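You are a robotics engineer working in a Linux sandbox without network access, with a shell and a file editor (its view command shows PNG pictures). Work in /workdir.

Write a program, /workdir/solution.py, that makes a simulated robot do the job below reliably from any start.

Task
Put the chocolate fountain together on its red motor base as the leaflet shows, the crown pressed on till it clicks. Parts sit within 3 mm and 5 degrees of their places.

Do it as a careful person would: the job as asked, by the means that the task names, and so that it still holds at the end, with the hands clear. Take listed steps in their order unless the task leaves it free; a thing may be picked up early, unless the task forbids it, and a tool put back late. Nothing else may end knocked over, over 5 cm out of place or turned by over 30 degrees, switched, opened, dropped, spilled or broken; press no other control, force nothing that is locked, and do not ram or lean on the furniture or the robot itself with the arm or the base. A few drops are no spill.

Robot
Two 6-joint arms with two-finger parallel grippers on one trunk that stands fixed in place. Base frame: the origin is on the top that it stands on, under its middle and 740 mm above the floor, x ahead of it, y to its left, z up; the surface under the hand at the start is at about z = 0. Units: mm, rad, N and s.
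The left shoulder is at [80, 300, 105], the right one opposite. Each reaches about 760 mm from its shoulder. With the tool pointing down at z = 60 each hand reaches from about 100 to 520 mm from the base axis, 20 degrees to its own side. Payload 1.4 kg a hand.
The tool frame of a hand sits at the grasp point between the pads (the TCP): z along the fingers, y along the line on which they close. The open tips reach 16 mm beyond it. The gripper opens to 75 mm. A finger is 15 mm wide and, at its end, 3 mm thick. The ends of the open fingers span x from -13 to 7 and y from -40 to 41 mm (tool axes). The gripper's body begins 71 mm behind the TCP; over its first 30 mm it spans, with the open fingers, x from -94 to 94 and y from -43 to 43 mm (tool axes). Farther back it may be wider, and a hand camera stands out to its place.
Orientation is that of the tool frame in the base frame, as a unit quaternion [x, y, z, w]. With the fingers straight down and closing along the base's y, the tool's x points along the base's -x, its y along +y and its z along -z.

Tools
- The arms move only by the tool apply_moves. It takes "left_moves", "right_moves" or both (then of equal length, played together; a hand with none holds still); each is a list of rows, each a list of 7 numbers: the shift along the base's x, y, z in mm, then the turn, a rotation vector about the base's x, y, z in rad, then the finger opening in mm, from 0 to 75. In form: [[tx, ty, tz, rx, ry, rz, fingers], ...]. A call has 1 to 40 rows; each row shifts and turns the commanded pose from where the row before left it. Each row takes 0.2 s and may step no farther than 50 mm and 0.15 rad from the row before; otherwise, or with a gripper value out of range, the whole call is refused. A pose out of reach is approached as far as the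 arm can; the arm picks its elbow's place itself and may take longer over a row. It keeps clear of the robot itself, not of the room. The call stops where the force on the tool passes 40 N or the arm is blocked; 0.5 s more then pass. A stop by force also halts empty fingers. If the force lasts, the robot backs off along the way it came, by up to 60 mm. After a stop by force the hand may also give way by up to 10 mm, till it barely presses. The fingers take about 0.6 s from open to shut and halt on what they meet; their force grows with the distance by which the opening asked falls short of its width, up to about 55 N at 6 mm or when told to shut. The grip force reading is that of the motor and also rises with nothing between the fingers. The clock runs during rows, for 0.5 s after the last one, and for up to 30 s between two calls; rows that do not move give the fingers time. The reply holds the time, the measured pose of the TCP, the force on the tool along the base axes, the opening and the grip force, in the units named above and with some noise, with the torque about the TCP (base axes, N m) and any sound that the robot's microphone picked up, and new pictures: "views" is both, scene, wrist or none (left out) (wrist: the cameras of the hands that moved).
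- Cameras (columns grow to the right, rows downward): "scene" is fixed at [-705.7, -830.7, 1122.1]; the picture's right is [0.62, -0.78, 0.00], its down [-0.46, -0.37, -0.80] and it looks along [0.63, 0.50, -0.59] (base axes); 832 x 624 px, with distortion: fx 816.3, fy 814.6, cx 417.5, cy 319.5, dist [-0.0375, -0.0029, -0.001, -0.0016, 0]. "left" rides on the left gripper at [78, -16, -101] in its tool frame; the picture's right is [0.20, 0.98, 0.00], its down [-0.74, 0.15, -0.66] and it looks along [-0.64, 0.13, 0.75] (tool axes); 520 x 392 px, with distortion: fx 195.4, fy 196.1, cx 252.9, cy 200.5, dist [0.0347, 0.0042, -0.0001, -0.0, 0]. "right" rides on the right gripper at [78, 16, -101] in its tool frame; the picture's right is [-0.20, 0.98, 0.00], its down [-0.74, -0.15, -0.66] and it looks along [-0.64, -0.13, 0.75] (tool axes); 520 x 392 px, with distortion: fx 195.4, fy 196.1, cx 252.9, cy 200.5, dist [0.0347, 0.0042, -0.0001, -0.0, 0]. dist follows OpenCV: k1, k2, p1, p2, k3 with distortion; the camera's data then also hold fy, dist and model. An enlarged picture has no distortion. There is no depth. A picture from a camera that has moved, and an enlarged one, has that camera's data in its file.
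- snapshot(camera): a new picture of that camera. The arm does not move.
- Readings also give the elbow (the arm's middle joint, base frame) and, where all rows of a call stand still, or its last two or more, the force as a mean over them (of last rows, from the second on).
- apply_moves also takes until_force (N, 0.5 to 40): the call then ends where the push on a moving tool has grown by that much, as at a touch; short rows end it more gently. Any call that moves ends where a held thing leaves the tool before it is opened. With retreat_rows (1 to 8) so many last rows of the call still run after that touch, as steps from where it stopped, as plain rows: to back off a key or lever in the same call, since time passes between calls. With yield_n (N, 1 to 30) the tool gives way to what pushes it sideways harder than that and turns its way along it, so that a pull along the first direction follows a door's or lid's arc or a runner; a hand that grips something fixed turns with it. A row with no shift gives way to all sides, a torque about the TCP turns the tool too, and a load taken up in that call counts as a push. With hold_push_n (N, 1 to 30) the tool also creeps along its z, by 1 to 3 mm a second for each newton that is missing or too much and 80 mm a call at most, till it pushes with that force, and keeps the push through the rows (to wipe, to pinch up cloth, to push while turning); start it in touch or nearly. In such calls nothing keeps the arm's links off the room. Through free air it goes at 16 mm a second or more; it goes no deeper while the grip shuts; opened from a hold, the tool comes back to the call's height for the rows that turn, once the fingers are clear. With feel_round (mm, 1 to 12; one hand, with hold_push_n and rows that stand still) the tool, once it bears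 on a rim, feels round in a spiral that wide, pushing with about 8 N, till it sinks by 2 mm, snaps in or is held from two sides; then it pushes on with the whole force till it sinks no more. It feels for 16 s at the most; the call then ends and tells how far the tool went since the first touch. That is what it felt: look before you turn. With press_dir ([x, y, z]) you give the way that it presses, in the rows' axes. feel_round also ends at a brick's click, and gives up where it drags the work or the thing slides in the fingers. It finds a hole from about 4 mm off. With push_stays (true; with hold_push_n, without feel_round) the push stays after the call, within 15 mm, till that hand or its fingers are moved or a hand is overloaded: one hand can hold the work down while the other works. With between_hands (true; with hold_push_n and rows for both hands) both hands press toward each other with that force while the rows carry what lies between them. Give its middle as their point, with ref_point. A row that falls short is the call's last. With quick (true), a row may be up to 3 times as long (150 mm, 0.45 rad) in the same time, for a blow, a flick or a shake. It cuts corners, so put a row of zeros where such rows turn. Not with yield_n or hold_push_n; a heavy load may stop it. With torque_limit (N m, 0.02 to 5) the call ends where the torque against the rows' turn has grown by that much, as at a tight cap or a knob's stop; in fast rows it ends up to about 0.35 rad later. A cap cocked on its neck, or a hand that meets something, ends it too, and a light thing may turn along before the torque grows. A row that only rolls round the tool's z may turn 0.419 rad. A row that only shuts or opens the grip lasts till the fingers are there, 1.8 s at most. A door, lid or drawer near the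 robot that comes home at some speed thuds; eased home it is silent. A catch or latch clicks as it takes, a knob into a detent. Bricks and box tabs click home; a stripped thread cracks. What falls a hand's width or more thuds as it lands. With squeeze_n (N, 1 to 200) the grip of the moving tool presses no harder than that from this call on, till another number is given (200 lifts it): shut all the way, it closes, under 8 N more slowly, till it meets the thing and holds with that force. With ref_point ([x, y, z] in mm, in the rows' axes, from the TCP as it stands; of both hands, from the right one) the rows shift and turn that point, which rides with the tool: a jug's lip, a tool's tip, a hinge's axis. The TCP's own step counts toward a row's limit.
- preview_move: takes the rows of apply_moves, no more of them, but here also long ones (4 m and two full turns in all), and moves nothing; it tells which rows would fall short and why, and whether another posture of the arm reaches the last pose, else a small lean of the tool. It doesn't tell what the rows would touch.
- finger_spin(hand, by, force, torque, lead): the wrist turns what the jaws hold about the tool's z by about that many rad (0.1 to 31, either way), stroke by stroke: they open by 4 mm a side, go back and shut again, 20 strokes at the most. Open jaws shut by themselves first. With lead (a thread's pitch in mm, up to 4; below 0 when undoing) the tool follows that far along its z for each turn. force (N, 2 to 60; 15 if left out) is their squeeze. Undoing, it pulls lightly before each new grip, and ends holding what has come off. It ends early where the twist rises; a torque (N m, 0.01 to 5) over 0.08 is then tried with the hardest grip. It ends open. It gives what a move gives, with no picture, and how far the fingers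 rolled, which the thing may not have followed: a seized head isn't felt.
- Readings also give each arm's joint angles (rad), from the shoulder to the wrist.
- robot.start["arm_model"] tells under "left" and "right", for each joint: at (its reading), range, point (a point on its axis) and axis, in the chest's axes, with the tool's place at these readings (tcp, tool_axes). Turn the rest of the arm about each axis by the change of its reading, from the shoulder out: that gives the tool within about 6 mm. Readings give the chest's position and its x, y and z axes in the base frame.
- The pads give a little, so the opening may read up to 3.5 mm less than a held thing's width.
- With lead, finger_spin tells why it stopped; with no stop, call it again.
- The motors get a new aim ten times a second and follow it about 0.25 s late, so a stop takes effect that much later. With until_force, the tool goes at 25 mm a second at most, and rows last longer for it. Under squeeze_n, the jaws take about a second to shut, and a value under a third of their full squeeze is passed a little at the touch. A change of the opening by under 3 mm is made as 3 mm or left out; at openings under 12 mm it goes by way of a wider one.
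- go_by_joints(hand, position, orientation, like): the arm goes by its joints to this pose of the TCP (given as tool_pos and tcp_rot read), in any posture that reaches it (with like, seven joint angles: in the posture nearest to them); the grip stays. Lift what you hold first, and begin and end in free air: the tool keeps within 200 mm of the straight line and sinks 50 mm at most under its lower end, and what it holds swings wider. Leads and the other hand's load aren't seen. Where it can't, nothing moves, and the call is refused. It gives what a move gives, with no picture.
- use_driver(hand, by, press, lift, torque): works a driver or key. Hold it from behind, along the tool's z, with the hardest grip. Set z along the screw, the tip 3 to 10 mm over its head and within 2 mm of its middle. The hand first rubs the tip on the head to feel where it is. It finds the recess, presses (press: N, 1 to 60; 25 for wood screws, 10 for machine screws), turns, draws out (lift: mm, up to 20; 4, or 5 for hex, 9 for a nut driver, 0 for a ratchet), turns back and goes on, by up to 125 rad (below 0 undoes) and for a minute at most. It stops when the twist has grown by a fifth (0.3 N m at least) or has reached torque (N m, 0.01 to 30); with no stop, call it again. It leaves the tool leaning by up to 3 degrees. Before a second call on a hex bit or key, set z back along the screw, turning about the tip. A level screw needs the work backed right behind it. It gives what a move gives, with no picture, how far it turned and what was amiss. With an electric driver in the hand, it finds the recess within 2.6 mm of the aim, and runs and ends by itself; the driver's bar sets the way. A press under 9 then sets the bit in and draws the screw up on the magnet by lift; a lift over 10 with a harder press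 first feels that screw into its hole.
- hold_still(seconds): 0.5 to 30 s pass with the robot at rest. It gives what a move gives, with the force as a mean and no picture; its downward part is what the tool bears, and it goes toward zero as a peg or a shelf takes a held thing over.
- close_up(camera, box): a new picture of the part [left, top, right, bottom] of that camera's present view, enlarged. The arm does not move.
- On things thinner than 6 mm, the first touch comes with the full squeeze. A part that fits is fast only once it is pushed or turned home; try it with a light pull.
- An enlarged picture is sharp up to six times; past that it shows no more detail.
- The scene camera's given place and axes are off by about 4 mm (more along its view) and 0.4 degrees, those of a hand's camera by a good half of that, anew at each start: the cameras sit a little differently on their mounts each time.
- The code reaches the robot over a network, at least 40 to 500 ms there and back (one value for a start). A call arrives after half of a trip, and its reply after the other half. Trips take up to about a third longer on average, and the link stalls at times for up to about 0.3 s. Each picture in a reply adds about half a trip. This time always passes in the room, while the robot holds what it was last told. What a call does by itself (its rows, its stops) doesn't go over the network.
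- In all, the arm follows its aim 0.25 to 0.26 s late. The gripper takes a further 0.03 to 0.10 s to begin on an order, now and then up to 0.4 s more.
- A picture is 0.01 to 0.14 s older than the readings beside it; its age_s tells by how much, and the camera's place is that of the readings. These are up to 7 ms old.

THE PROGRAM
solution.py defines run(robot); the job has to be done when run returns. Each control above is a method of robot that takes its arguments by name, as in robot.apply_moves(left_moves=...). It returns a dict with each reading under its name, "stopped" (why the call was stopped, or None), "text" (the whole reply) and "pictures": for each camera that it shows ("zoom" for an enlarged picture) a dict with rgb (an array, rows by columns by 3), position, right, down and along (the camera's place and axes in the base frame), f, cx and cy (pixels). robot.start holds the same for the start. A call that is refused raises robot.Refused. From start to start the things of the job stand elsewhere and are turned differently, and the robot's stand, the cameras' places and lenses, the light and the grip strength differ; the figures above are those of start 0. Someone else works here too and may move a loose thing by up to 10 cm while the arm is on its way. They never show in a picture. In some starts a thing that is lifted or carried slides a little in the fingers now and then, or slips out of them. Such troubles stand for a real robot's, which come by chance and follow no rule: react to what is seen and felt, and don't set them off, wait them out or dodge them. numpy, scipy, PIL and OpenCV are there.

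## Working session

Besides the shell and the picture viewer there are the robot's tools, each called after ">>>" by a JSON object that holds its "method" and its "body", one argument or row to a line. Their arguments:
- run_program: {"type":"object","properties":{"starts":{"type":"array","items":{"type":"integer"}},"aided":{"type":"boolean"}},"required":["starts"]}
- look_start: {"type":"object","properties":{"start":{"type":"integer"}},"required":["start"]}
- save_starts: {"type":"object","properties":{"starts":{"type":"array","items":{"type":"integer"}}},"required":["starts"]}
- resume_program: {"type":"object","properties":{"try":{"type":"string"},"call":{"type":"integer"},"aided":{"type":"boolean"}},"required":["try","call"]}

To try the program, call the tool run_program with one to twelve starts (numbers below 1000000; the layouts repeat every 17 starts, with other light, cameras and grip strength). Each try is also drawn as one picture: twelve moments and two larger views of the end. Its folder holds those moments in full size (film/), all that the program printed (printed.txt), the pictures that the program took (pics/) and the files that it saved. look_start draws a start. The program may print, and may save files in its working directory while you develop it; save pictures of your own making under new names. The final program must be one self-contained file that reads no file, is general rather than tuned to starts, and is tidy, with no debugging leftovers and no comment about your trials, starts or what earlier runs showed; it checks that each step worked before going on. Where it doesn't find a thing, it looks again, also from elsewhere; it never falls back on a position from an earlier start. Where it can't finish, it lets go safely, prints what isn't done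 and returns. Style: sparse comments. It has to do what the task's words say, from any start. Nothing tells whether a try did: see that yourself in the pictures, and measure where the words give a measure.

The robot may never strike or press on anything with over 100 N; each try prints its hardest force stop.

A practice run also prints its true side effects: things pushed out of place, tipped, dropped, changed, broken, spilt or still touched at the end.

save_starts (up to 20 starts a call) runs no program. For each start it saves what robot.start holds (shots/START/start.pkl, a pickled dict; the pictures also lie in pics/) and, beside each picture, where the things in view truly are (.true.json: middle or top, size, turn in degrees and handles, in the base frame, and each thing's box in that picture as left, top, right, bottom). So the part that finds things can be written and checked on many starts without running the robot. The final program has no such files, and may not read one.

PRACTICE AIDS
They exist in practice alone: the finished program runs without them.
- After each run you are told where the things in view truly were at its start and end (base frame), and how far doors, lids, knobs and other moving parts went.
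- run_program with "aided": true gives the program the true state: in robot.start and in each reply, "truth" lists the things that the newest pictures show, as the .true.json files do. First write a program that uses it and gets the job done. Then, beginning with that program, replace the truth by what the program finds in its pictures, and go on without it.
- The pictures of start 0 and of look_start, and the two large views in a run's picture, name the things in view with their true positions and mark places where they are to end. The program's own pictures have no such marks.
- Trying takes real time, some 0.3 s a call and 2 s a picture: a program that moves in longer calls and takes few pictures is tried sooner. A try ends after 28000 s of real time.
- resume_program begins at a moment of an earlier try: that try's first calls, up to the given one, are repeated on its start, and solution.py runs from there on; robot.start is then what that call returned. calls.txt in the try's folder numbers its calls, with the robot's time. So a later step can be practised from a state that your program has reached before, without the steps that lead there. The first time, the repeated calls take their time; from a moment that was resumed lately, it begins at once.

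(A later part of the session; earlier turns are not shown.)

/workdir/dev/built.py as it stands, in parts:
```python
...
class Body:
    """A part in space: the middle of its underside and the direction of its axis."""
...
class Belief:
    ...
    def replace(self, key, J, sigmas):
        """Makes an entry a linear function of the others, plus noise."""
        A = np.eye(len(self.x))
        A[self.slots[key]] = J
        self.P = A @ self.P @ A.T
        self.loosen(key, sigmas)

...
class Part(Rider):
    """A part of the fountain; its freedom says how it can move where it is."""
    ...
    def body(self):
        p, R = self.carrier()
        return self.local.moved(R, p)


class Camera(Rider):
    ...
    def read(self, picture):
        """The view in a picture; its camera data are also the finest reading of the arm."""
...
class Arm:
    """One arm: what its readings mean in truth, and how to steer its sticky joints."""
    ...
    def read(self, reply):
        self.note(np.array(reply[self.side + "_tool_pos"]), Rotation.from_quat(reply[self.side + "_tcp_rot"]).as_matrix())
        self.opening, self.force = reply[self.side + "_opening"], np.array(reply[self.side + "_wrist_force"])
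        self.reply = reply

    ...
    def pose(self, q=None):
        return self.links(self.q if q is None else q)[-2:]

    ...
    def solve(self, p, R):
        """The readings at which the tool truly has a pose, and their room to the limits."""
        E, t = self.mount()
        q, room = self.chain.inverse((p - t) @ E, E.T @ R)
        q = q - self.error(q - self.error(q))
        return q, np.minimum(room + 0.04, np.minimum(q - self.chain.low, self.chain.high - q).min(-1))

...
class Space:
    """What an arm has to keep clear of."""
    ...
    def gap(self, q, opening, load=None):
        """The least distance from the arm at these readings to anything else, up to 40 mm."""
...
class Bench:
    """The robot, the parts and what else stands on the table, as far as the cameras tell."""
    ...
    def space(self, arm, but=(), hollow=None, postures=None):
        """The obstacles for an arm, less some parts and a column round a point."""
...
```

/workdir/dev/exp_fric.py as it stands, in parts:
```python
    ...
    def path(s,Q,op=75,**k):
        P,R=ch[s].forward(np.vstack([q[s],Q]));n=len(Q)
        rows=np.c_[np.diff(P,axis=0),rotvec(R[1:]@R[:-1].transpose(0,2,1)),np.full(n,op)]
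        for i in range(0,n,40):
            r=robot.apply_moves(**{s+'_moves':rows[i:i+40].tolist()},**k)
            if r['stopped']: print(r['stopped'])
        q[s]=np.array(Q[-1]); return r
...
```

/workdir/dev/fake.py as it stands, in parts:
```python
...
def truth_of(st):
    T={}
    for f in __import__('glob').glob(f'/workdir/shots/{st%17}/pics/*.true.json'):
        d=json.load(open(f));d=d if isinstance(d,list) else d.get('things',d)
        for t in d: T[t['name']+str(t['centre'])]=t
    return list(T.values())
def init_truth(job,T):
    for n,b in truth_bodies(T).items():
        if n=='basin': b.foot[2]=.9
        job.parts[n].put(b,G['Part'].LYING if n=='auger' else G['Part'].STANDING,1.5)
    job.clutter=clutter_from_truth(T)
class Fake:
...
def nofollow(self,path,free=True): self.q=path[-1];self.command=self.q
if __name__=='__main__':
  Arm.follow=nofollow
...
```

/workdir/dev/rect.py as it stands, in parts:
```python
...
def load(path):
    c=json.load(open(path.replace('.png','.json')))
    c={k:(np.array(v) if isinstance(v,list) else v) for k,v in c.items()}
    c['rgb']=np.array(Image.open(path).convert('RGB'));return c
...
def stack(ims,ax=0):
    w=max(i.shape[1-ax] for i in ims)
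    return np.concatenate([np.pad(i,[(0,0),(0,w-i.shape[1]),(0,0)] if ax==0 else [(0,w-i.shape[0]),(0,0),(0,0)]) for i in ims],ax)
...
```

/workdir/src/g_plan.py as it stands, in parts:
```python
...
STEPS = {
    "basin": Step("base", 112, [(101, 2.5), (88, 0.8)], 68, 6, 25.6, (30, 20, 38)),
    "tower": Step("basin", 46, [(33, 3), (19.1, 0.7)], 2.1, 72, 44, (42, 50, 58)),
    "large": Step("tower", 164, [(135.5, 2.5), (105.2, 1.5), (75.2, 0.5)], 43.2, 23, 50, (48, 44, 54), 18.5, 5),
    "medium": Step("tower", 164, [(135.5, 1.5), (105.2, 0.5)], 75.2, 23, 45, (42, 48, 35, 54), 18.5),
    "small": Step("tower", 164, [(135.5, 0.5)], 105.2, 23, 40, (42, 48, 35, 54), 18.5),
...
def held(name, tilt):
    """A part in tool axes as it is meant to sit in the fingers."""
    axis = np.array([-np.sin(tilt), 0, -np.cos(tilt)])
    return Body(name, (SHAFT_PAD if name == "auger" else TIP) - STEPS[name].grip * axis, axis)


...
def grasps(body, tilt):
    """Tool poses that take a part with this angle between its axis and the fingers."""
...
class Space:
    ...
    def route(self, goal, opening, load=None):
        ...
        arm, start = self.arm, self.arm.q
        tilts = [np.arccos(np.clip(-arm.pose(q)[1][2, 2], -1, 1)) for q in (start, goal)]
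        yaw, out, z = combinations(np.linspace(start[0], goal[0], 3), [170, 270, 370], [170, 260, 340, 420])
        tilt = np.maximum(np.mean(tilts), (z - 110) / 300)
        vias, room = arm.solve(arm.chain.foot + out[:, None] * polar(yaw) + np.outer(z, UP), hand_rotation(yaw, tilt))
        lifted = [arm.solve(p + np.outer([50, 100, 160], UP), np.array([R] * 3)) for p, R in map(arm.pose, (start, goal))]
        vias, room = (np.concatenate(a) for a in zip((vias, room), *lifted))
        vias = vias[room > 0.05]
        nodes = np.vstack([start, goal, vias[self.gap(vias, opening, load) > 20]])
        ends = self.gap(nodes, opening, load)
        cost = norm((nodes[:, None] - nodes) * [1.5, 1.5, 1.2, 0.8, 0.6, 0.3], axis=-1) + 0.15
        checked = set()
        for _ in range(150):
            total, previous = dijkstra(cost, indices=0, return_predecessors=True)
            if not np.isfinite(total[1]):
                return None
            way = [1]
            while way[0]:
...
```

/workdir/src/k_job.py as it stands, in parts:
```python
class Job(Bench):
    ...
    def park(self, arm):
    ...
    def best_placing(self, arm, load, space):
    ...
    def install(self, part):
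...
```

```bash
cd /workdir/dev; cat > dry.py <<'E'
from fake import *
import traceback
def fingers(self,width,**k):
    self.width=width;self.opening=width or self.job.taking
Arm.follow=nofollow;Arm.fingers=fingers
Bench.look=lambda self,cam,*parts:[True]*len(parts)
_take=Job.take
def take(self,arm,part,tilt):
    self.taking=STEPS[part.name].width-1;self.out.append('%s:%s%d'%(part.name,arm.side[0],np.degrees(tilt)+.5));_take(self,arm,part,tilt)
Job.take=take
_watch=Job.watch
def watch(self,w,p,t):
    c=_watch(self,w,p,t);self.out[-1]+='/%d'%norm(c[0].aim().eye-t) if c else '/-';return c
Job.watch=watch
def make(st):
    job=Job(Fake(st));init_truth(job,truth_of(st));job.out=[]
    if not job.parts['crown'].guess: job.parts['crown'].put(Body('crown',[400,-290,0]),Part.STANDING,1)
    if not job.parts['medium'].guess: job.parts['medium'].put(Body('medium',[198,-225,0]),Part.STANDING,1)
    for a in job.arms: a.job=job
    return job
if __name__=='__main__':
  for st in [int(a) for a in sys.argv[1:]] or range(17):
    job=make(st);t0=time.time()
    try:
        for a in job.arms: job.park(a)
        for n in STEPS: job.install(job.parts[n])
    except Exception as e:
        job.out.append(repr(e)+' '+'>'.join(f.name for f in traceback.extract_tb(e.__traceback__)[1:]))
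    print(st,' '.join(job.out),'%.0fs'%(time.time()-t0))
E
cat > d1.py <<'E'
from dry import *
_r=Space.route
def route(self,goal,op,load=None):
    r=_r(self,goal,op,load)
    if r is None:
        print('ends',self.gap(np.array([self.arm.q,goal]),op,load),self.arm.q,goal,self.arm.pose()[0],self.arm.pose(goal)[0])
        print(self.gap(np.linspace(self.arm.q,goal,20),op,load))
    return r
Space.route=route
job=make(3)
for a in job.arms: job.park(a)
job.install(job.parts['basin'])
E
python d1.py 2>&1 | head -5
```

```text
(no output)
```

```bash
cd /workdir/dev; python dry.py; cat > d2.py <<'E'
import sys,pickle
from built import *
np.set_printoptions(precision=2,suppress=True,linewidth=170)
job,n=pickle.load(open('/workdir/runs/013_start3/state_basin.pkl','rb'))
def nofollow(self,path,free=True): self.q=path[-1];self.command=self.q
def fingers(self,width,**k): self.width=width;self.opening=width or 25
Arm.follow=nofollow;Arm.fingers=fingers;Bench.look=lambda self,cam,*parts:[True]*len(parts)
_r=Space.route
def route(self,goal,op,load=None):
    r=_r(self,goal,op,load)
    print('ends',r is None,self.gap(np.array([self.arm.q,goal]),op,load),self.arm.q,goal,self.arm.pose()[0],self.arm.pose(goal)[0])
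    print(self.gap(np.linspace(self.arm.q,goal,20),op,load))
    return r
Space.route=route
job.install(job.parts['basin'])
E
python d2.py | head
```

```text
0 basin:l30/270 tower:r50/225 large:l48/225 medium:l48/270 small:l42/270 TypeError('cannot unpack non-iterable NoneType object') install 1s
1 basin:l30/330 tower:l42/270 large:l48/400 medium:l35/400 small:l42/400 TypeError('cannot unpack non-iterable NoneType object') install 1s
2 basin:l30/270 tower:l42/224 large:l48/270 medium:l42/270 small:l42/270 TypeError('cannot unpack non-iterable NoneType object') install 2s
3 basin:l20/270 tower:r42/225 large:l44/225 medium:r42/225 small:r42/225 auger:l80/225 crown:r42/225 2s
4 basin:l30/270 tower:r50/225 large:l48/224 medium:l48/225 Trouble('there is no free way for the left arm') install>park>travel 1s
5 basin:l30/270 tower:l42/225 Trouble('there is no free way for the left arm') install>park>travel 1s
6 basin:l30/270 tower:l42/225 Trouble('there is no free way for the left arm') install>park>travel 1s
7 basin:r30/270 tower:r42/224 large:r48/269 medium:l48/224 small:r42/224 auger:l90/225 crown:r48/225 2s
8 basin:l30/270 tower:r58/225 large:l48/269 medium:l42/269 small:l42/269 TypeError('cannot unpack non-iterable NoneType object') install 1s
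9 basin:l30/270 tower:r42/225 large:l48/225 medium:l42/225 small:l42/225 TypeError('cannot unpack non-iterable NoneType object') install 2s
10 basin:l20/270 tower:r50/- large:r54/- medium:r54/- small:r54/- TypeError('cannot unpack non-iterable NoneType object') install 1s
11 basin:l30/270 tower:r50/- large:l44/270 Trouble('there is no free way for the left arm') install>park>travel 1s
12 basin:l20 Trouble('there is no free way for the left arm') install>put_on>travel 1s
13 basin:r30/270 tower:r42/224 Trouble('there is no free way for the right arm') install>park>travel 1s
14 Trouble('there is no free way for the left arm') park>travel 0s
15 basin:l30/270 tower:r42/270 large:l48/269 medium:l42/225 small:l42/269 TypeError('cannot unpack non-iterable NoneType object') install 1s
16 basin:r30/270 tower:r42/224 TypeError('cannot unpack non-iterable NoneType object') install 1s
ends False [40. 40.] [ 0.71 -0.29 -0.16 -0.2   0.   -0.01] [-0.4  -0.6   0.7  -0.32  0.28  0.89] [249.9 462.9 299.7] [199.74 254.58 113.6 ]
[40. 40. 40. 40. 40. 40. 40. 40. 40. 40. 40. 40. 40. 40. 40. 40. 40. 40. 40. 40.]
ends False [16.1  21.55] [-0.23 -0.52  0.83 -0.56  0.24  0.73] [-1.09  0.05  0.11 -0.51  0.01  0.04] [227.88 270.84  74.33] [212.04  11.29 147.4 ]
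[16.1  20.86 26.7  33.42 40.   40.   40.   40.   40.   38.83 35.43 34.69 37.46 25.6  16.85 12.21 16.32 19.81 20.65 21.55]
ends False [40.   32.81] [-0.71 -0.29 -0.15 -0.21 -0.01  0.  ] [ 1.11 -0.72  0.57 -0.69 -0.05 -0.05] [ 249.3 -464.4  298.2] [166.59 -97.19 204.92]
[40.   40.   40.   40.   40.   40.   40.   40.   40.   40.   40.   40.   40.   40.   40.   29.61 18.67 19.21 30.82 32.81]
ends False [36.51 40.  ] [-1.09 -0.02  0.2  -0.53  0.01  0.04] [ 0.7  -0.29 -0.16 -0.2   0.   -0.  ] [202.65  27.57 142.09] [251.21 461.05 300.  ]
[36.51 36.81 40.   40.   40.   40.   40.   40.   40.   40.   40.   40.   40.   40.   40.   40.   40.   40.   40.   40.  ]
ends False [40. 40.] [ 1.11 -0.72  0.57 -0.69 -0.05 -0.05] [-0.7  -0.29 -0.16 -0.2  -0.    0.  ] [166.59 -97.19 204.92] [ 251.21 -461.05  300.  ]
[40. 40. 40. 40. 40. 40. 40. 40. 40. 40. 40. 40. 40. 40. 40. 40. 40. 40. 40. 40.]
```

```bash
cd /workdir; python - <<'E'
s=open('src/g_plan.py').read()
a=s.index("        ends = self.gap(nodes");
s=s[:a]+'''        for clearance in (24, 14, 6):
            way = self.search(nodes, clearance, opening, load)
            if way:
                return nodes[way[1:]]
        return None

    def search(self, nodes, clearance, opening, load):
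        """The shortest chain of free straight moves from the first posture to the second."""
        ends = self.gap(nodes, opening, load) - 3
        cost = norm((nodes[:, None] - nodes) * [1.5, 1.5, 1.2, 0.8, 0.6, 0.3], axis=-1) + 0.15
        checked = set()
        for _ in range(200):
            total, previous = dijkstra(cost, indices=0, return_predecessors=True)
            if not np.isfinite(total[1]):
                break
            way = [1]
            while way[0]:
                way.insert(0, previous[way[0]])
            for i, j in set(zip(way, way[1:])) - checked:
                checked.add((i, j))
                t = np.linspace(0, 1, int(cost[i, j] * 22) + 3)
                rise = 3 * clearance * cost[i, j]
                need = np.minimum(clearance, np.minimum(ends[i] + rise * t, ends[j] + rise * (1 - t)))
                if (self.gap(nodes[i] + np.outer(t, nodes[j] - nodes[i]), opening, load) < need).any():
                    cost[i, j] = 0
                    break
            else:
                return way
        return None


'''
s=s.replace("opening, load) > 20]])","opening, load) > 12]])")
open('src/g_plan.py','w').write(s)
E
cd dev; python dry.py | cut -c1-170; cat > d3.py <<'E'
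from dry import *
for st,n in ((0,'crown'),(0,'auger'),(2,'auger'),(8,'auger'),(9,'auger'),(15,'auger'),(11,'auger'),(10,'auger'),(6,'large'),(13,'large'),(16,'large')):
    job=make(st)
    for a in job.arms: job.park(a)
    for m,step in STEPS.items():
        if m==n: break
        job.parts[m].put(Body(m,job.parts[step.support].body.at(step.seat)),Part.STACKED,1)
    part=job.parts[n]
    for arm in job.arms:
        o=[]
        for tilt in rad(sorted(STEPS[n].tilts)):
            P,R=grasps(part.body,tilt);line=np.concatenate([P[:, None] - job.APPROACH[:, None] * R[:, None, :, 2], P[:, None] + 50 * UP], 1)
            q,room=arm.solve(line,np.broadcast_to(R[:,None],line.shape+(3,)));room=room.min(1);g=job.space(arm,[part]).gap(q,STEPS[n].open).min(1)
            m2=job.best_placing(arm,held(n,tilt),job.space(arm,[part],job.stack[0].body.foot))[0]
            o.append('%d: room %.2f gap %.0f pl %.1f'%(np.degrees(tilt)+.5,room.max(),g[room>min(.05,room.max()-.01)].max(),m2))
        print(st,n,arm.side,' | '.join(o))
E
python d3.py
```

```text
0 basin:l30/270 tower:r50/225 large:l48/225 medium:l48/270 small:l42/270 TypeError('cannot unpack non-iterable NoneType object') install 2s
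1 basin:l30/330 tower:l42/270 large:l48/400 medium:l35/400 small:l42/400 TypeError('cannot unpack non-iterable NoneType object') install 2s
2 basin:l30/270 tower:l42/224 large:l48/270 medium:l42/270 small:l42/270 TypeError('cannot unpack non-iterable NoneType object') install 2s
3 basin:l20/270 tower:r42/225 large:l44/225 medium:r42/225 small:r42/225 auger:l80/225 crown:r42/225 2s
4 basin:l30/270 tower:r50/225 large:l48/224 medium:l48/225 small:r54/- auger:l73/225 crown:l42/225 2s
5 basin:l30/270 tower:l42/224 large:l48/270 medium:l42/270 small:l42/270 auger:l80/225 crown:l42/225 2s
6 basin:l30/270 tower:l42/225 TypeError('cannot unpack non-iterable NoneType object') install 1s
7 basin:r30/270 tower:r42/224 large:r48/269 medium:l48/224 small:r42/224 auger:l90/225 crown:r48/225 2s
8 basin:l30/270 tower:r58/225 large:l48/269 medium:l42/269 small:l42/269 TypeError('cannot unpack non-iterable NoneType object') install 1s
9 basin:l30/270 tower:r42/225 large:l48/225 medium:l42/225 small:l42/225 TypeError('cannot unpack non-iterable NoneType object') install 2s
10 basin:l20/270 tower:r50/- large:r54/- medium:r54/- small:r54/- TypeError('cannot unpack non-iterable NoneType object') install 1s
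11 basin:l30/270 tower:r50/- large:l44/270 medium:l42/225 TypeError('cannot unpack non-iterable NoneType object') install 2s
12 basin:l20/270 tower:r42/270 large:l48/225 medium:l42/225 small:l42/269 auger:l90/225 crown:l42/225 2s
13 basin:r30/270 tower:r42/224 large:l54/224 medium:r35/224 small:r42/224 auger:l90/224 crown:r42/225 2s
14 basin:l20/270 tower:l42/224 large:l44/270 medium:l42/270 small:l42/224 TypeError('cannot unpack non-iterable NoneType object') install 2s
15 basin:l30/270 tower:r42/270 large:l48/269 medium:l42/225 small:l42/269 TypeError('cannot unpack non-iterable NoneType object') install 1s
16 basin:r30/270 tower:r42/224 TypeError('cannot unpack non-iterable NoneType object') install 1s
0 crown left 35: room -0.16 gap 4 pl 0.6 | 42: room -0.16 gap 13 pl 1.0 | 48: room -0.16 gap 12 pl 1.0
0 crown right 35: room 0.38 gap 27 pl -9.0 | 42: room 0.49 gap 27 pl -9.0 | 48: room 0.57 gap 21 pl -9.0
0 auger left 73: room 0.16 gap -29 pl 1.0 | 80: room 0.27 gap -26 pl 1.0 | 90: room 0.39 gap -14 pl 1.0 | 100: room 0.47 gap -14 pl 0.5 | 110: room 0.51 gap -8 pl -0.1
0 auger right 73: room -0.18 gap -31 pl -9.0 | 80: room -0.21 gap -30 pl 1.0 | 90: room -0.24 gap -35 pl 1.0 | 100: room -0.30 gap -33 pl 0.5 | 110: room -0.39 gap -28 pl -0.1
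2 auger left 73: room 0.36 gap -11 pl 1.0 | 80: room 0.41 gap -8 pl 1.0 | 90: room 0.44 gap 4 pl 1.0 | 100: room 0.45 gap 8 pl 0.3 | 110: room 0.38 gap 4 pl -9.0
2 auger right 73: room -0.21 gap -25 pl -9.0 | 80: room -0.20 gap -30 pl -9.0 | 90: room -0.25 gap -30 pl 0.7 | 100: room -0.30 gap -35 pl 0.5 | 110: room -0.36 gap -38 pl -0.1
8 auger left 73: room 0.51 gap -22 pl 1.0 | 80: room 0.45 gap -17 pl 1.0 | 90: room 0.36 gap -14 pl 1.0 | 100: room 0.21 gap -9 pl 0.3 | 110: room 0.05 gap -9 pl -9.0
8 auger right 73: room -0.61 gap -26 pl -9.0 | 80: room -0.59 gap -25 pl -9.0 | 90: room -0.57 gap -27 pl 0.9 | 100: room -0.57 gap -33 pl 0.5 | 110: room -0.58 gap -36 pl -0.1
9 auger left 73: room 0.41 gap -10 pl 0.8 | 80: room 0.45 gap -9 pl 0.7 | 90: room 0.49 gap -2 pl 0.7 | 100: room 0.50 gap 2 pl 0.2 | 110: room 0.39 gap 14 pl -9.0
9 auger right 73: room -0.52 gap -17 pl 1.0 | 80: room -0.50 gap -28 pl 1.0 | 90: room -0.50 gap -23 pl 1.0 | 100: room -0.50 gap -29 pl 0.5 | 110: room -0.52 gap -32 pl -9.0
15 auger left 73: room 0.20 gap -5 pl 1.0 | 80: room 0.29 gap -8 pl 0.9 | 90: room 0.39 gap -8 pl 0.8 | 100: room 0.45 gap -9 pl 0.3 | 110: room 0.47 gap 8 pl -9.0
15 auger right 73: room -0.40 gap 1 pl 0.8 | 80: room -0.39 gap -7 pl 1.0 | 90: room -0.39 gap -7 pl 1.0 | 100: room -0.43 gap -14 pl 0.5 | 110: room -0.53 gap -16 pl -0.1
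11 auger left 73: room 0.45 gap 22 pl -9.0 | 80: room 0.48 gap 22 pl -9.0 | 90: room 0.49 gap 22 pl -9.0 | 100: room 0.44 gap 22 pl -9.0 | 110: room 0.28 gap 22 pl -9.0
11 auger right 73: room -0.23 gap -20 pl -9.0 | 80: room -0.22 gap -30 pl 0.9 | 90: room -0.25 gap -37 pl 1.0 | 100: room -0.31 gap -35 pl 0.5 | 110: room -0.38 gap -38 pl -0.1
10 auger left 73: room 0.45 gap 22 pl -9.0 | 80: room 0.48 gap 22 pl -9.0 | 90: room 0.50 gap 22 pl -9.0 | 100: room 0.44 gap 22 pl -9.0 | 110: room 0.26 gap 22 pl -9.0
10 auger right 73: room -0.55 gap 8 pl 0.2 | 80: room -0.54 gap -8 pl 1.0 | 90: room -0.52 gap -16 pl 1.0 | 100: room -0.53 gap -23 pl 0.5 | 110: room -0.54 gap -27 pl -0.1
6 large left 44: room -0.02 gap -8 pl 1.0 | 48: room -0.09 gap -0 pl 1.0 | 54: room -0.28 gap -18 pl 1.0
6 large right 44: room 0.70 gap 40 pl -9.0 | 48: room 0.75 gap 39 pl -9.0 | 54: room 0.77 gap 24 pl -9.0
13 large left 44: room 0.71 gap 35 pl -9.0 | 48: room 0.76 gap 36 pl -9.0 | 54: room 0.76 gap 24 pl -9.0
13 large right 44: room -0.05 gap -1 pl 1.0 | 48: room -0.11 gap -8 pl 1.0 | 54: room -0.31 gap -21 pl 1.0
16 large left 44: room 0.22 gap 4 pl 1.0 | 48: room 0.30 gap 0 pl 1.0 | 54: room 0.41 gap -3 pl 1.0
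16 large right 44: room -0.22 gap -19 pl 1.0 | 48: room -0.36 gap -22 pl 1.0 | 54: room -0.56 gap -19 pl 0.9
```

```bash
cd /workdir; wc -l src/*.py dev/*.py; cat src/a_base.py src/b_shapes.py src/c_kin.py
```

```text
    80 src/a_base.py
   141 src/b_shapes.py
    65 src/c_kin.py
   170 src/d_vision.py
   115 src/e_belief.py
   141 src/f_arm.py
   124 src/g_plan.py
    99 src/h_bench.py
   195 src/k_job.py
    10 dev/b2.py
     5 dev/build.py
  1119 dev/built.py
    60 dev/bundle.py
    12 dev/d1.py
    15 dev/d2.py
    16 dev/d3.py
    78 dev/devlog.py
    29 dev/dry.py
    18 dev/err1.py
    35 dev/err2.py
    37 dev/err3.py
    52 dev/exp_fric.py
    67 dev/exp_gather.py
    41 dev/fake.py
    21 dev/fr1.py
    15 dev/fr2.py
    11 dev/fr3.py
    35 dev/kin0.py
     6 dev/load.py
    17 dev/plot.py
    16 dev/reach.py
    32 dev/rect.py
     5 dev/show.py
    14 dev/t1.py
    24 dev/util.py
     8 dev/v1.py
    10 dev/v2.py
    10 dev/v3.py
     7 dev/wrap.py
  2955 total
"""Assembles the chocolate fountain: basin, tower, three tiers, auger, crown."""
import functools

import cv2
import numpy as np
from scipy.linalg import block_diag
from scipy.sparse.csgraph import dijkstra
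from scipy.spatial import ConvexHull, KDTree
from scipy.spatial.transform import Rotation

EX, EY, UP = np.eye(3)
FLIP = np.diag([-1.0, 1.0, -1.0])
RNG = np.random.default_rng(0)
norm = np.linalg.norm
rad = np.radians


class Trouble(Exception):
    """A step did not work out."""


class Lost(Trouble):
    """A part is not where it was expected."""


def unit(v):
    return v / np.maximum(norm(v, axis=-1, keepdims=True), 1e-12)


def rot(w):
    w = np.asarray(w, float)
    return Rotation.from_rotvec(w.reshape(-1, 3)).as_matrix().reshape(w.shape[:-1] + (3, 3))


def rotvec(R):
    return Rotation.from_matrix(R).as_rotvec()


def about(axis, angle):
    return rot(np.multiply.outer(angle, axis))


def apply(R, v):
    return np.einsum("...ij,...j->...i", R, v)


def swing(a, b):
    """Rotation vector of the shortest turn from direction a to direction b."""
    c = np.cross(a, b)
    return unit(c) * np.arctan2(norm(c, axis=-1), (a * b).sum(-1))[..., None]


def level(v):
    return np.asarray(v, float) * [1, 1, 0]


def bearing(v):
    return np.arctan2(v[..., 1], v[..., 0])


def polar(angle):
    return np.stack([np.cos(angle), np.sin(angle), np.zeros_like(angle)], -1)


def combinations(*values):
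    return [grid.ravel() for grid in np.meshgrid(*values, indexing="ij")]


def shifted(point):
    """Turns a twist (shift, turn) about the origin into the same twist about a point."""
    A = np.eye(6)
    A[:3, 3:] = np.cross(np.eye(3), point).T
    return A


def hand_rotation(heading, tilt):
    """Tool axes with the fingers leaning from straight down towards a heading."""
    return about(UP, heading) @ about(EY, -np.asarray(tilt)) @ FLIP


class Shape:
    """A turned part: its section as (radius, height), anticlockwise; a third entry marks a crisp edge."""

    def __init__(self, *section):
        self.rz = np.array([v[:2] for v in section], float)
        self.crisp = np.array([len(v) > 2 for v in section])
        self.step = np.roll(self.rz, -1, 0) - self.rz
        self.normal = unit(self.step[:, ::-1] * [1, -1])
        self.radius, self.height = self.rz.max(0)

    @functools.cache
    def cloud(self, spacing):
        """Points all over the surface."""
        rings = []
        for start, step in zip(self.rz, self.step):
            for r, z in np.linspace(start, start + step, int(norm(step) / spacing) + 1, endpoint=False):
                if all(np.hypot(r - a, z - b) > spacing / 3 for a, b in rings):
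                    rings.append((r, z))
        return np.vstack([r * polar(np.linspace(0, 2 * np.pi, int(7 * r / spacing) + 2)[1:]) + z * UP for r, z in rings])

    def contour(self, rho, h, spacing):
        """Points, tangents and outward directions of the edges seen from (rho, 0, h)."""
        rows = []
        for i, (r, z) in enumerate(self.rz):
            before, after = self.normal[i - 1], self.normal[i]
            if r > 0:
                n = max(int(2 * np.pi * r / spacing), 12)
                phi = (np.arange(n) + 0.5) * 2 * np.pi / n
                f0, f1 = (m[0] * (rho * np.cos(phi) - r) + m[1] * (h - z) > 0 for m in (before, after))
                phi = phi[(f0 != f1) | (f0 & self.crisp[i])]
                rows.append(np.broadcast_arrays(r, z, phi, 0, 1, 0, *unit(before + after)))
            length = norm(self.step[i])
            if after[0] > 0.05 and length > 3:
                cos = (r - after[1] * (h - z) / after[0]) / rho
                if abs(cos) < 0.97:
                    n = max(int(length / spacing), 1)
                    rr, zz = (self.rz[i] + np.outer((np.arange(n) + 0.5) / n, self.step[i])).T
                    dr, dz = self.step[i] / length
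                    for phi in (np.arccos(cos), -np.arccos(cos)):
                        rows.append(np.broadcast_arrays(rr, zz, phi, dr, 0, dz, *after))
        r, z, phi, tr, tp, tz, nr, nz = np.hstack([np.array(row, float) for row in rows])
        c, s = np.cos(phi), np.sin(phi)
        return (np.c_[r * c, r * s, z], np.c_[tr * c - tp * s, tr * s + tp * c, tz], np.c_[nr * c, nr * s, nz])

    def blocks(self, X, D):
        """Which of the sight lines X + t D (0 < t < 1) meet the part."""
        (nr, nz), c = self.normal.T, (self.normal * self.rz).sum(1)
        dd, xd, xx = ((a[:, :2] * b[:, :2]).sum(1)[:, None] for a, b in ((D, D), (X, D), (X, X)))
        u, v = c - nz * X[:, 2:], -nz * D[:, 2:]
        A, B, C = nr ** 2 * dd - v * v, nr ** 2 * xd - u * v, nr ** 2 * xx - u * u
        root = np.sqrt(np.maximum(B * B - A * C, 0))
        hit = np.zeros(len(X), bool)
        for t in (-B + root, -B - root):
            t = t / np.where(np.abs(A) < 1e-9, 1e-9, A)
            r = np.sqrt(np.maximum(dd * t * t + 2 * xd * t + xx, 0)) - self.rz[:, 0]
            z = X[:, 2:] + t * D[:, 2:] - self.rz[:, 1]
            s = (r * self.step[:, 0] + z * self.step[:, 1]) / (self.step ** 2).sum(1)
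            hit |= ((t > 0) & (t < 1) & (s >= 0) & (s <= 1) & (np.abs(r * nr + z * nz) < 0.02)).any(1)
        return hit


def tier_shape(bore, *dome):
    return Shape(*dome, (bore + 2.5, 21.1, 1), (bore + 2.5, 33.05, 1), (bore, 33.05, 1), (bore, 18.55, 1),
                 (dome[-1][0] - 1, dome[-1][1] - 2), (dome[0][0] - 2, 0))


SHAPES = {
    "base": Shape((0, 0), (66, 0), (66, 3.2), (70, 3.2), (74, 11.5), (66, 62), (61.4, 66), (7.9, 66, 1), (7.9, 86.5),
                  (6.7, 88), (4, 88, 1), (4, 99.8), (2.6, 101), (0, 101)),
    "basin": Shape((8.6, 0, 1), (62, 0), (70.8, 5.2), (83.3, 32.5), (87, 35.4), (87, 36.1, 1), (81.4, 34.6, 1),
                   (70.5, 8.3, 1), (12.8, 2.1, 1), (12.8, 18.1, 1), (11.8, 19.1, 1), (8.6, 19.1, 1)),
    "tower": Shape((13.3, 0, 1), (24.5, 0, 1), (24.5, 61.7, 1), (22, 61.7), (22, 93.7, 1), (19.5, 93.7),
                   (19.5, 123.75, 1), (17, 123.75), (17, 154, 1), (13.3, 154, 1)),
    "large": tier_shape(22.5, (60, 0, 1), (58, 8.15, 1), (42, 17)),
    "medium": tier_shape(20, (49, 0, 1), (47.6, 6.2), (36.6, 17.6)),
    "small": tier_shape(17.5, (38, 0, 1), (36, 7.5), (29.8, 17.3)),
    "auger": Shape((5.2, 0, 1), (11.35, 0, 1), (11.35, 16, 1), (6, 16), (6, 160, 1), (0, 160), (0, 14), (5.2, 14)),
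    "crown": Shape((17.5, 0), (20, 0, 1), (20, 19.8, 1), (16.1, 19.8, 1), (16.1, 12.2), (8.1, 12.2, 1), (8.1, 9.6),
                   (17.5, 9.6)),
}


class Body:
    """A part in space: the middle of its underside and the direction of its axis."""

    def __init__(self, name, foot, axis=UP):
        self.name, self.shape = name, SHAPES[name]
        self.foot, self.axis = np.array(foot, float), unit(np.array(axis, float))

    def at(self, height):
        return self.foot + height * self.axis

    @property
    def middle(self):
        return self.at(self.shape.height / 2)

    def moved(self, R=np.eye(3), shift=0.0, pivot=0.0):
        return Body(self.name, R @ (self.foot - pivot) + pivot + shift, R @ self.axis)

    def frame(self, eye):
        side = unit(np.cross(self.axis, eye - self.foot + 1e-6))
        return np.array([np.cross(side, self.axis), side, self.axis])

    def cloud(self, spacing):
        return self.shape.cloud(spacing) @ self.frame(self.foot + [1, 2, 3]) + self.foot

    def contour(self, eye, spacing):
        F = self.frame(eye)
        rho, _, h = F @ (eye - self.foot)
        points, tangents, outward = self.shape.contour(rho, h, spacing)
        return points @ F + self.foot, tangents @ F, outward @ F

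    def blocks(self, X, eye):
        F = self.frame(eye)
        return self.shape.blocks((X - self.foot) @ F.T, (eye - X) @ F.T)


class Hull:
    """A convex piece of the robot that may hide things."""

    def __init__(self, corners):
        self.planes = ConvexHull(corners).equations

    def blocks(self, X, eye):
        n, c = self.planes[:, :3], self.planes[:, 3]
        rate = (eye - X) @ n.T
        t = -(X @ n.T + c) / np.where(np.abs(rate) < 1e-9, 1e-9, rate)
        return np.where(rate < 0, t, 0).max(1, initial=0) < np.where(rate >= 0, t, 1).min(1, initial=1)


class Balls:
    def __init__(self, centres, radii):
        self.centres, self.radii = centres, radii

    def blocks(self, X, eye):
        d, c = X - eye, self.centres - eye
        dd, dc, cc = (d * d).sum(1)[:, None], d @ c.T, (c * c).sum(1)
        t = np.clip(dc / dd, 0, 1)
        return ((cc - 2 * t * dc + t * t * dd < self.radii ** 2) & (cc > self.radii ** 2)).any(1)


class Chain:
    """Kinematics of one arm; angles count from upper arm upright, forearm ahead, fingers down."""
    UPPER = np.array([0, 0, 264.0])
    FORE = np.array([245.0, 0, 60])
    WRIST = np.array([0, 0, -74.0])
    TOOL = np.array([44.0, 0, 166.3])
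    SHOULDER = np.array([20.0, 0, 105])
    ZERO = np.array([0, 0, 1, 1, 1, 0]) * np.pi / 2
    USED = [0, 1, 3, 4, 5, 6]

    def __init__(self, model):
        self.foot = level(model["point"][0])
        s = np.sign(model["axis"][0][2])
        self.sign = np.array([s, 1, 1, 1, -s, -s])
        ends = np.array([self.angles(e) for e in np.array(model["range"]).T])
        self.low, self.high = ends.min(0), ends.max(0)

    def angles(self, reading):
        return self.sign * (np.asarray(reading)[self.USED] - self.ZERO)

    def links(self, q):
        """Shoulder, elbow, wrist, roll centre, TCP and the tool's axes."""
        q = np.asarray(q)
        R = about(UP, q[..., 0])
        points = [self.foot + R @ self.SHOULDER]
        for i, link in enumerate((self.UPPER, self.FORE, self.WRIST)):
            R = R @ about(EY, q[..., i + 1])
            points.append(points[-1] + R @ link)
        R = R @ about(EX, q[..., 4]) @ about(UP, q[..., 5]) @ FLIP
        return points + [points[-1] + R @ self.TOOL, R]

    def forward(self, q):
        return self.links(q)[-2:]

    def screws(self, q):
        """The twist that each joint gives the hand, and the lever of the hand's weight about it."""
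        shoulder, elbow, wrist, centre, _, R = self.links(q)
        plane = about(UP, q[..., 0])
        pitch = plane[..., 1]
        side = (plane @ about(EY, q[..., 1:4].sum(-1)))[..., 0]
        axes = np.stack(np.broadcast_arrays(UP, pitch, pitch, pitch, side, -R[..., 2]), -2)
        points = np.stack(np.broadcast_arrays(self.foot, shoulder, elbow, wrist, centre, centre), -2)
        weight = (centre + 80 * R[..., 2])[..., None, :]
        lever = (np.cross(weight - points, -UP) * axes).sum(-1) / 1000
        return np.concatenate([np.cross(points, axes), axes], -1), lever

    def inverse(self, p, R):
        """Joint angles for TCP poses, and how far they stay from the joints' and the reach's limits."""
        w = p - R @ self.TOOL - self.foot
        yaw = np.arctan2(w[..., 1], w[..., 0])
        M = about(UP, -yaw) @ R @ FLIP
        pitch = np.arctan2(M[..., 0, 2], M[..., 2, 2])
        out = np.hypot(w[..., 0], w[..., 1])
        x = out - self.SHOULDER[0] - self.WRIST[2] * np.sin(pitch)
        z = w[..., 2] - self.SHOULDER[2] - self.WRIST[2] * np.cos(pitch)
        a, b, d = norm(self.UPPER), norm(self.FORE), np.hypot(x, z)
        bend = np.arccos(np.clip((d * d - a * a - b * b) / (2 * a * b), -1, 1))
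        q2 = np.arctan2(x, z) - np.arctan2(b * np.sin(bend), a + b * np.cos(bend))
        q3 = bend - np.arctan2(self.FORE[0], self.FORE[2])
        q = np.stack([yaw, q2, q3, pitch - q2 - q3, -np.arcsin(np.clip(M[..., 1, 2], -1, 1)),
                      np.arctan2(M[..., 1, 0], M[..., 1, 1])], -1)
        room = np.minimum(q - self.low, self.high - q).min(-1)
        return q, np.minimum.reduce([room, (bend - 0.4) / 2, (out - 60) / 200])
```

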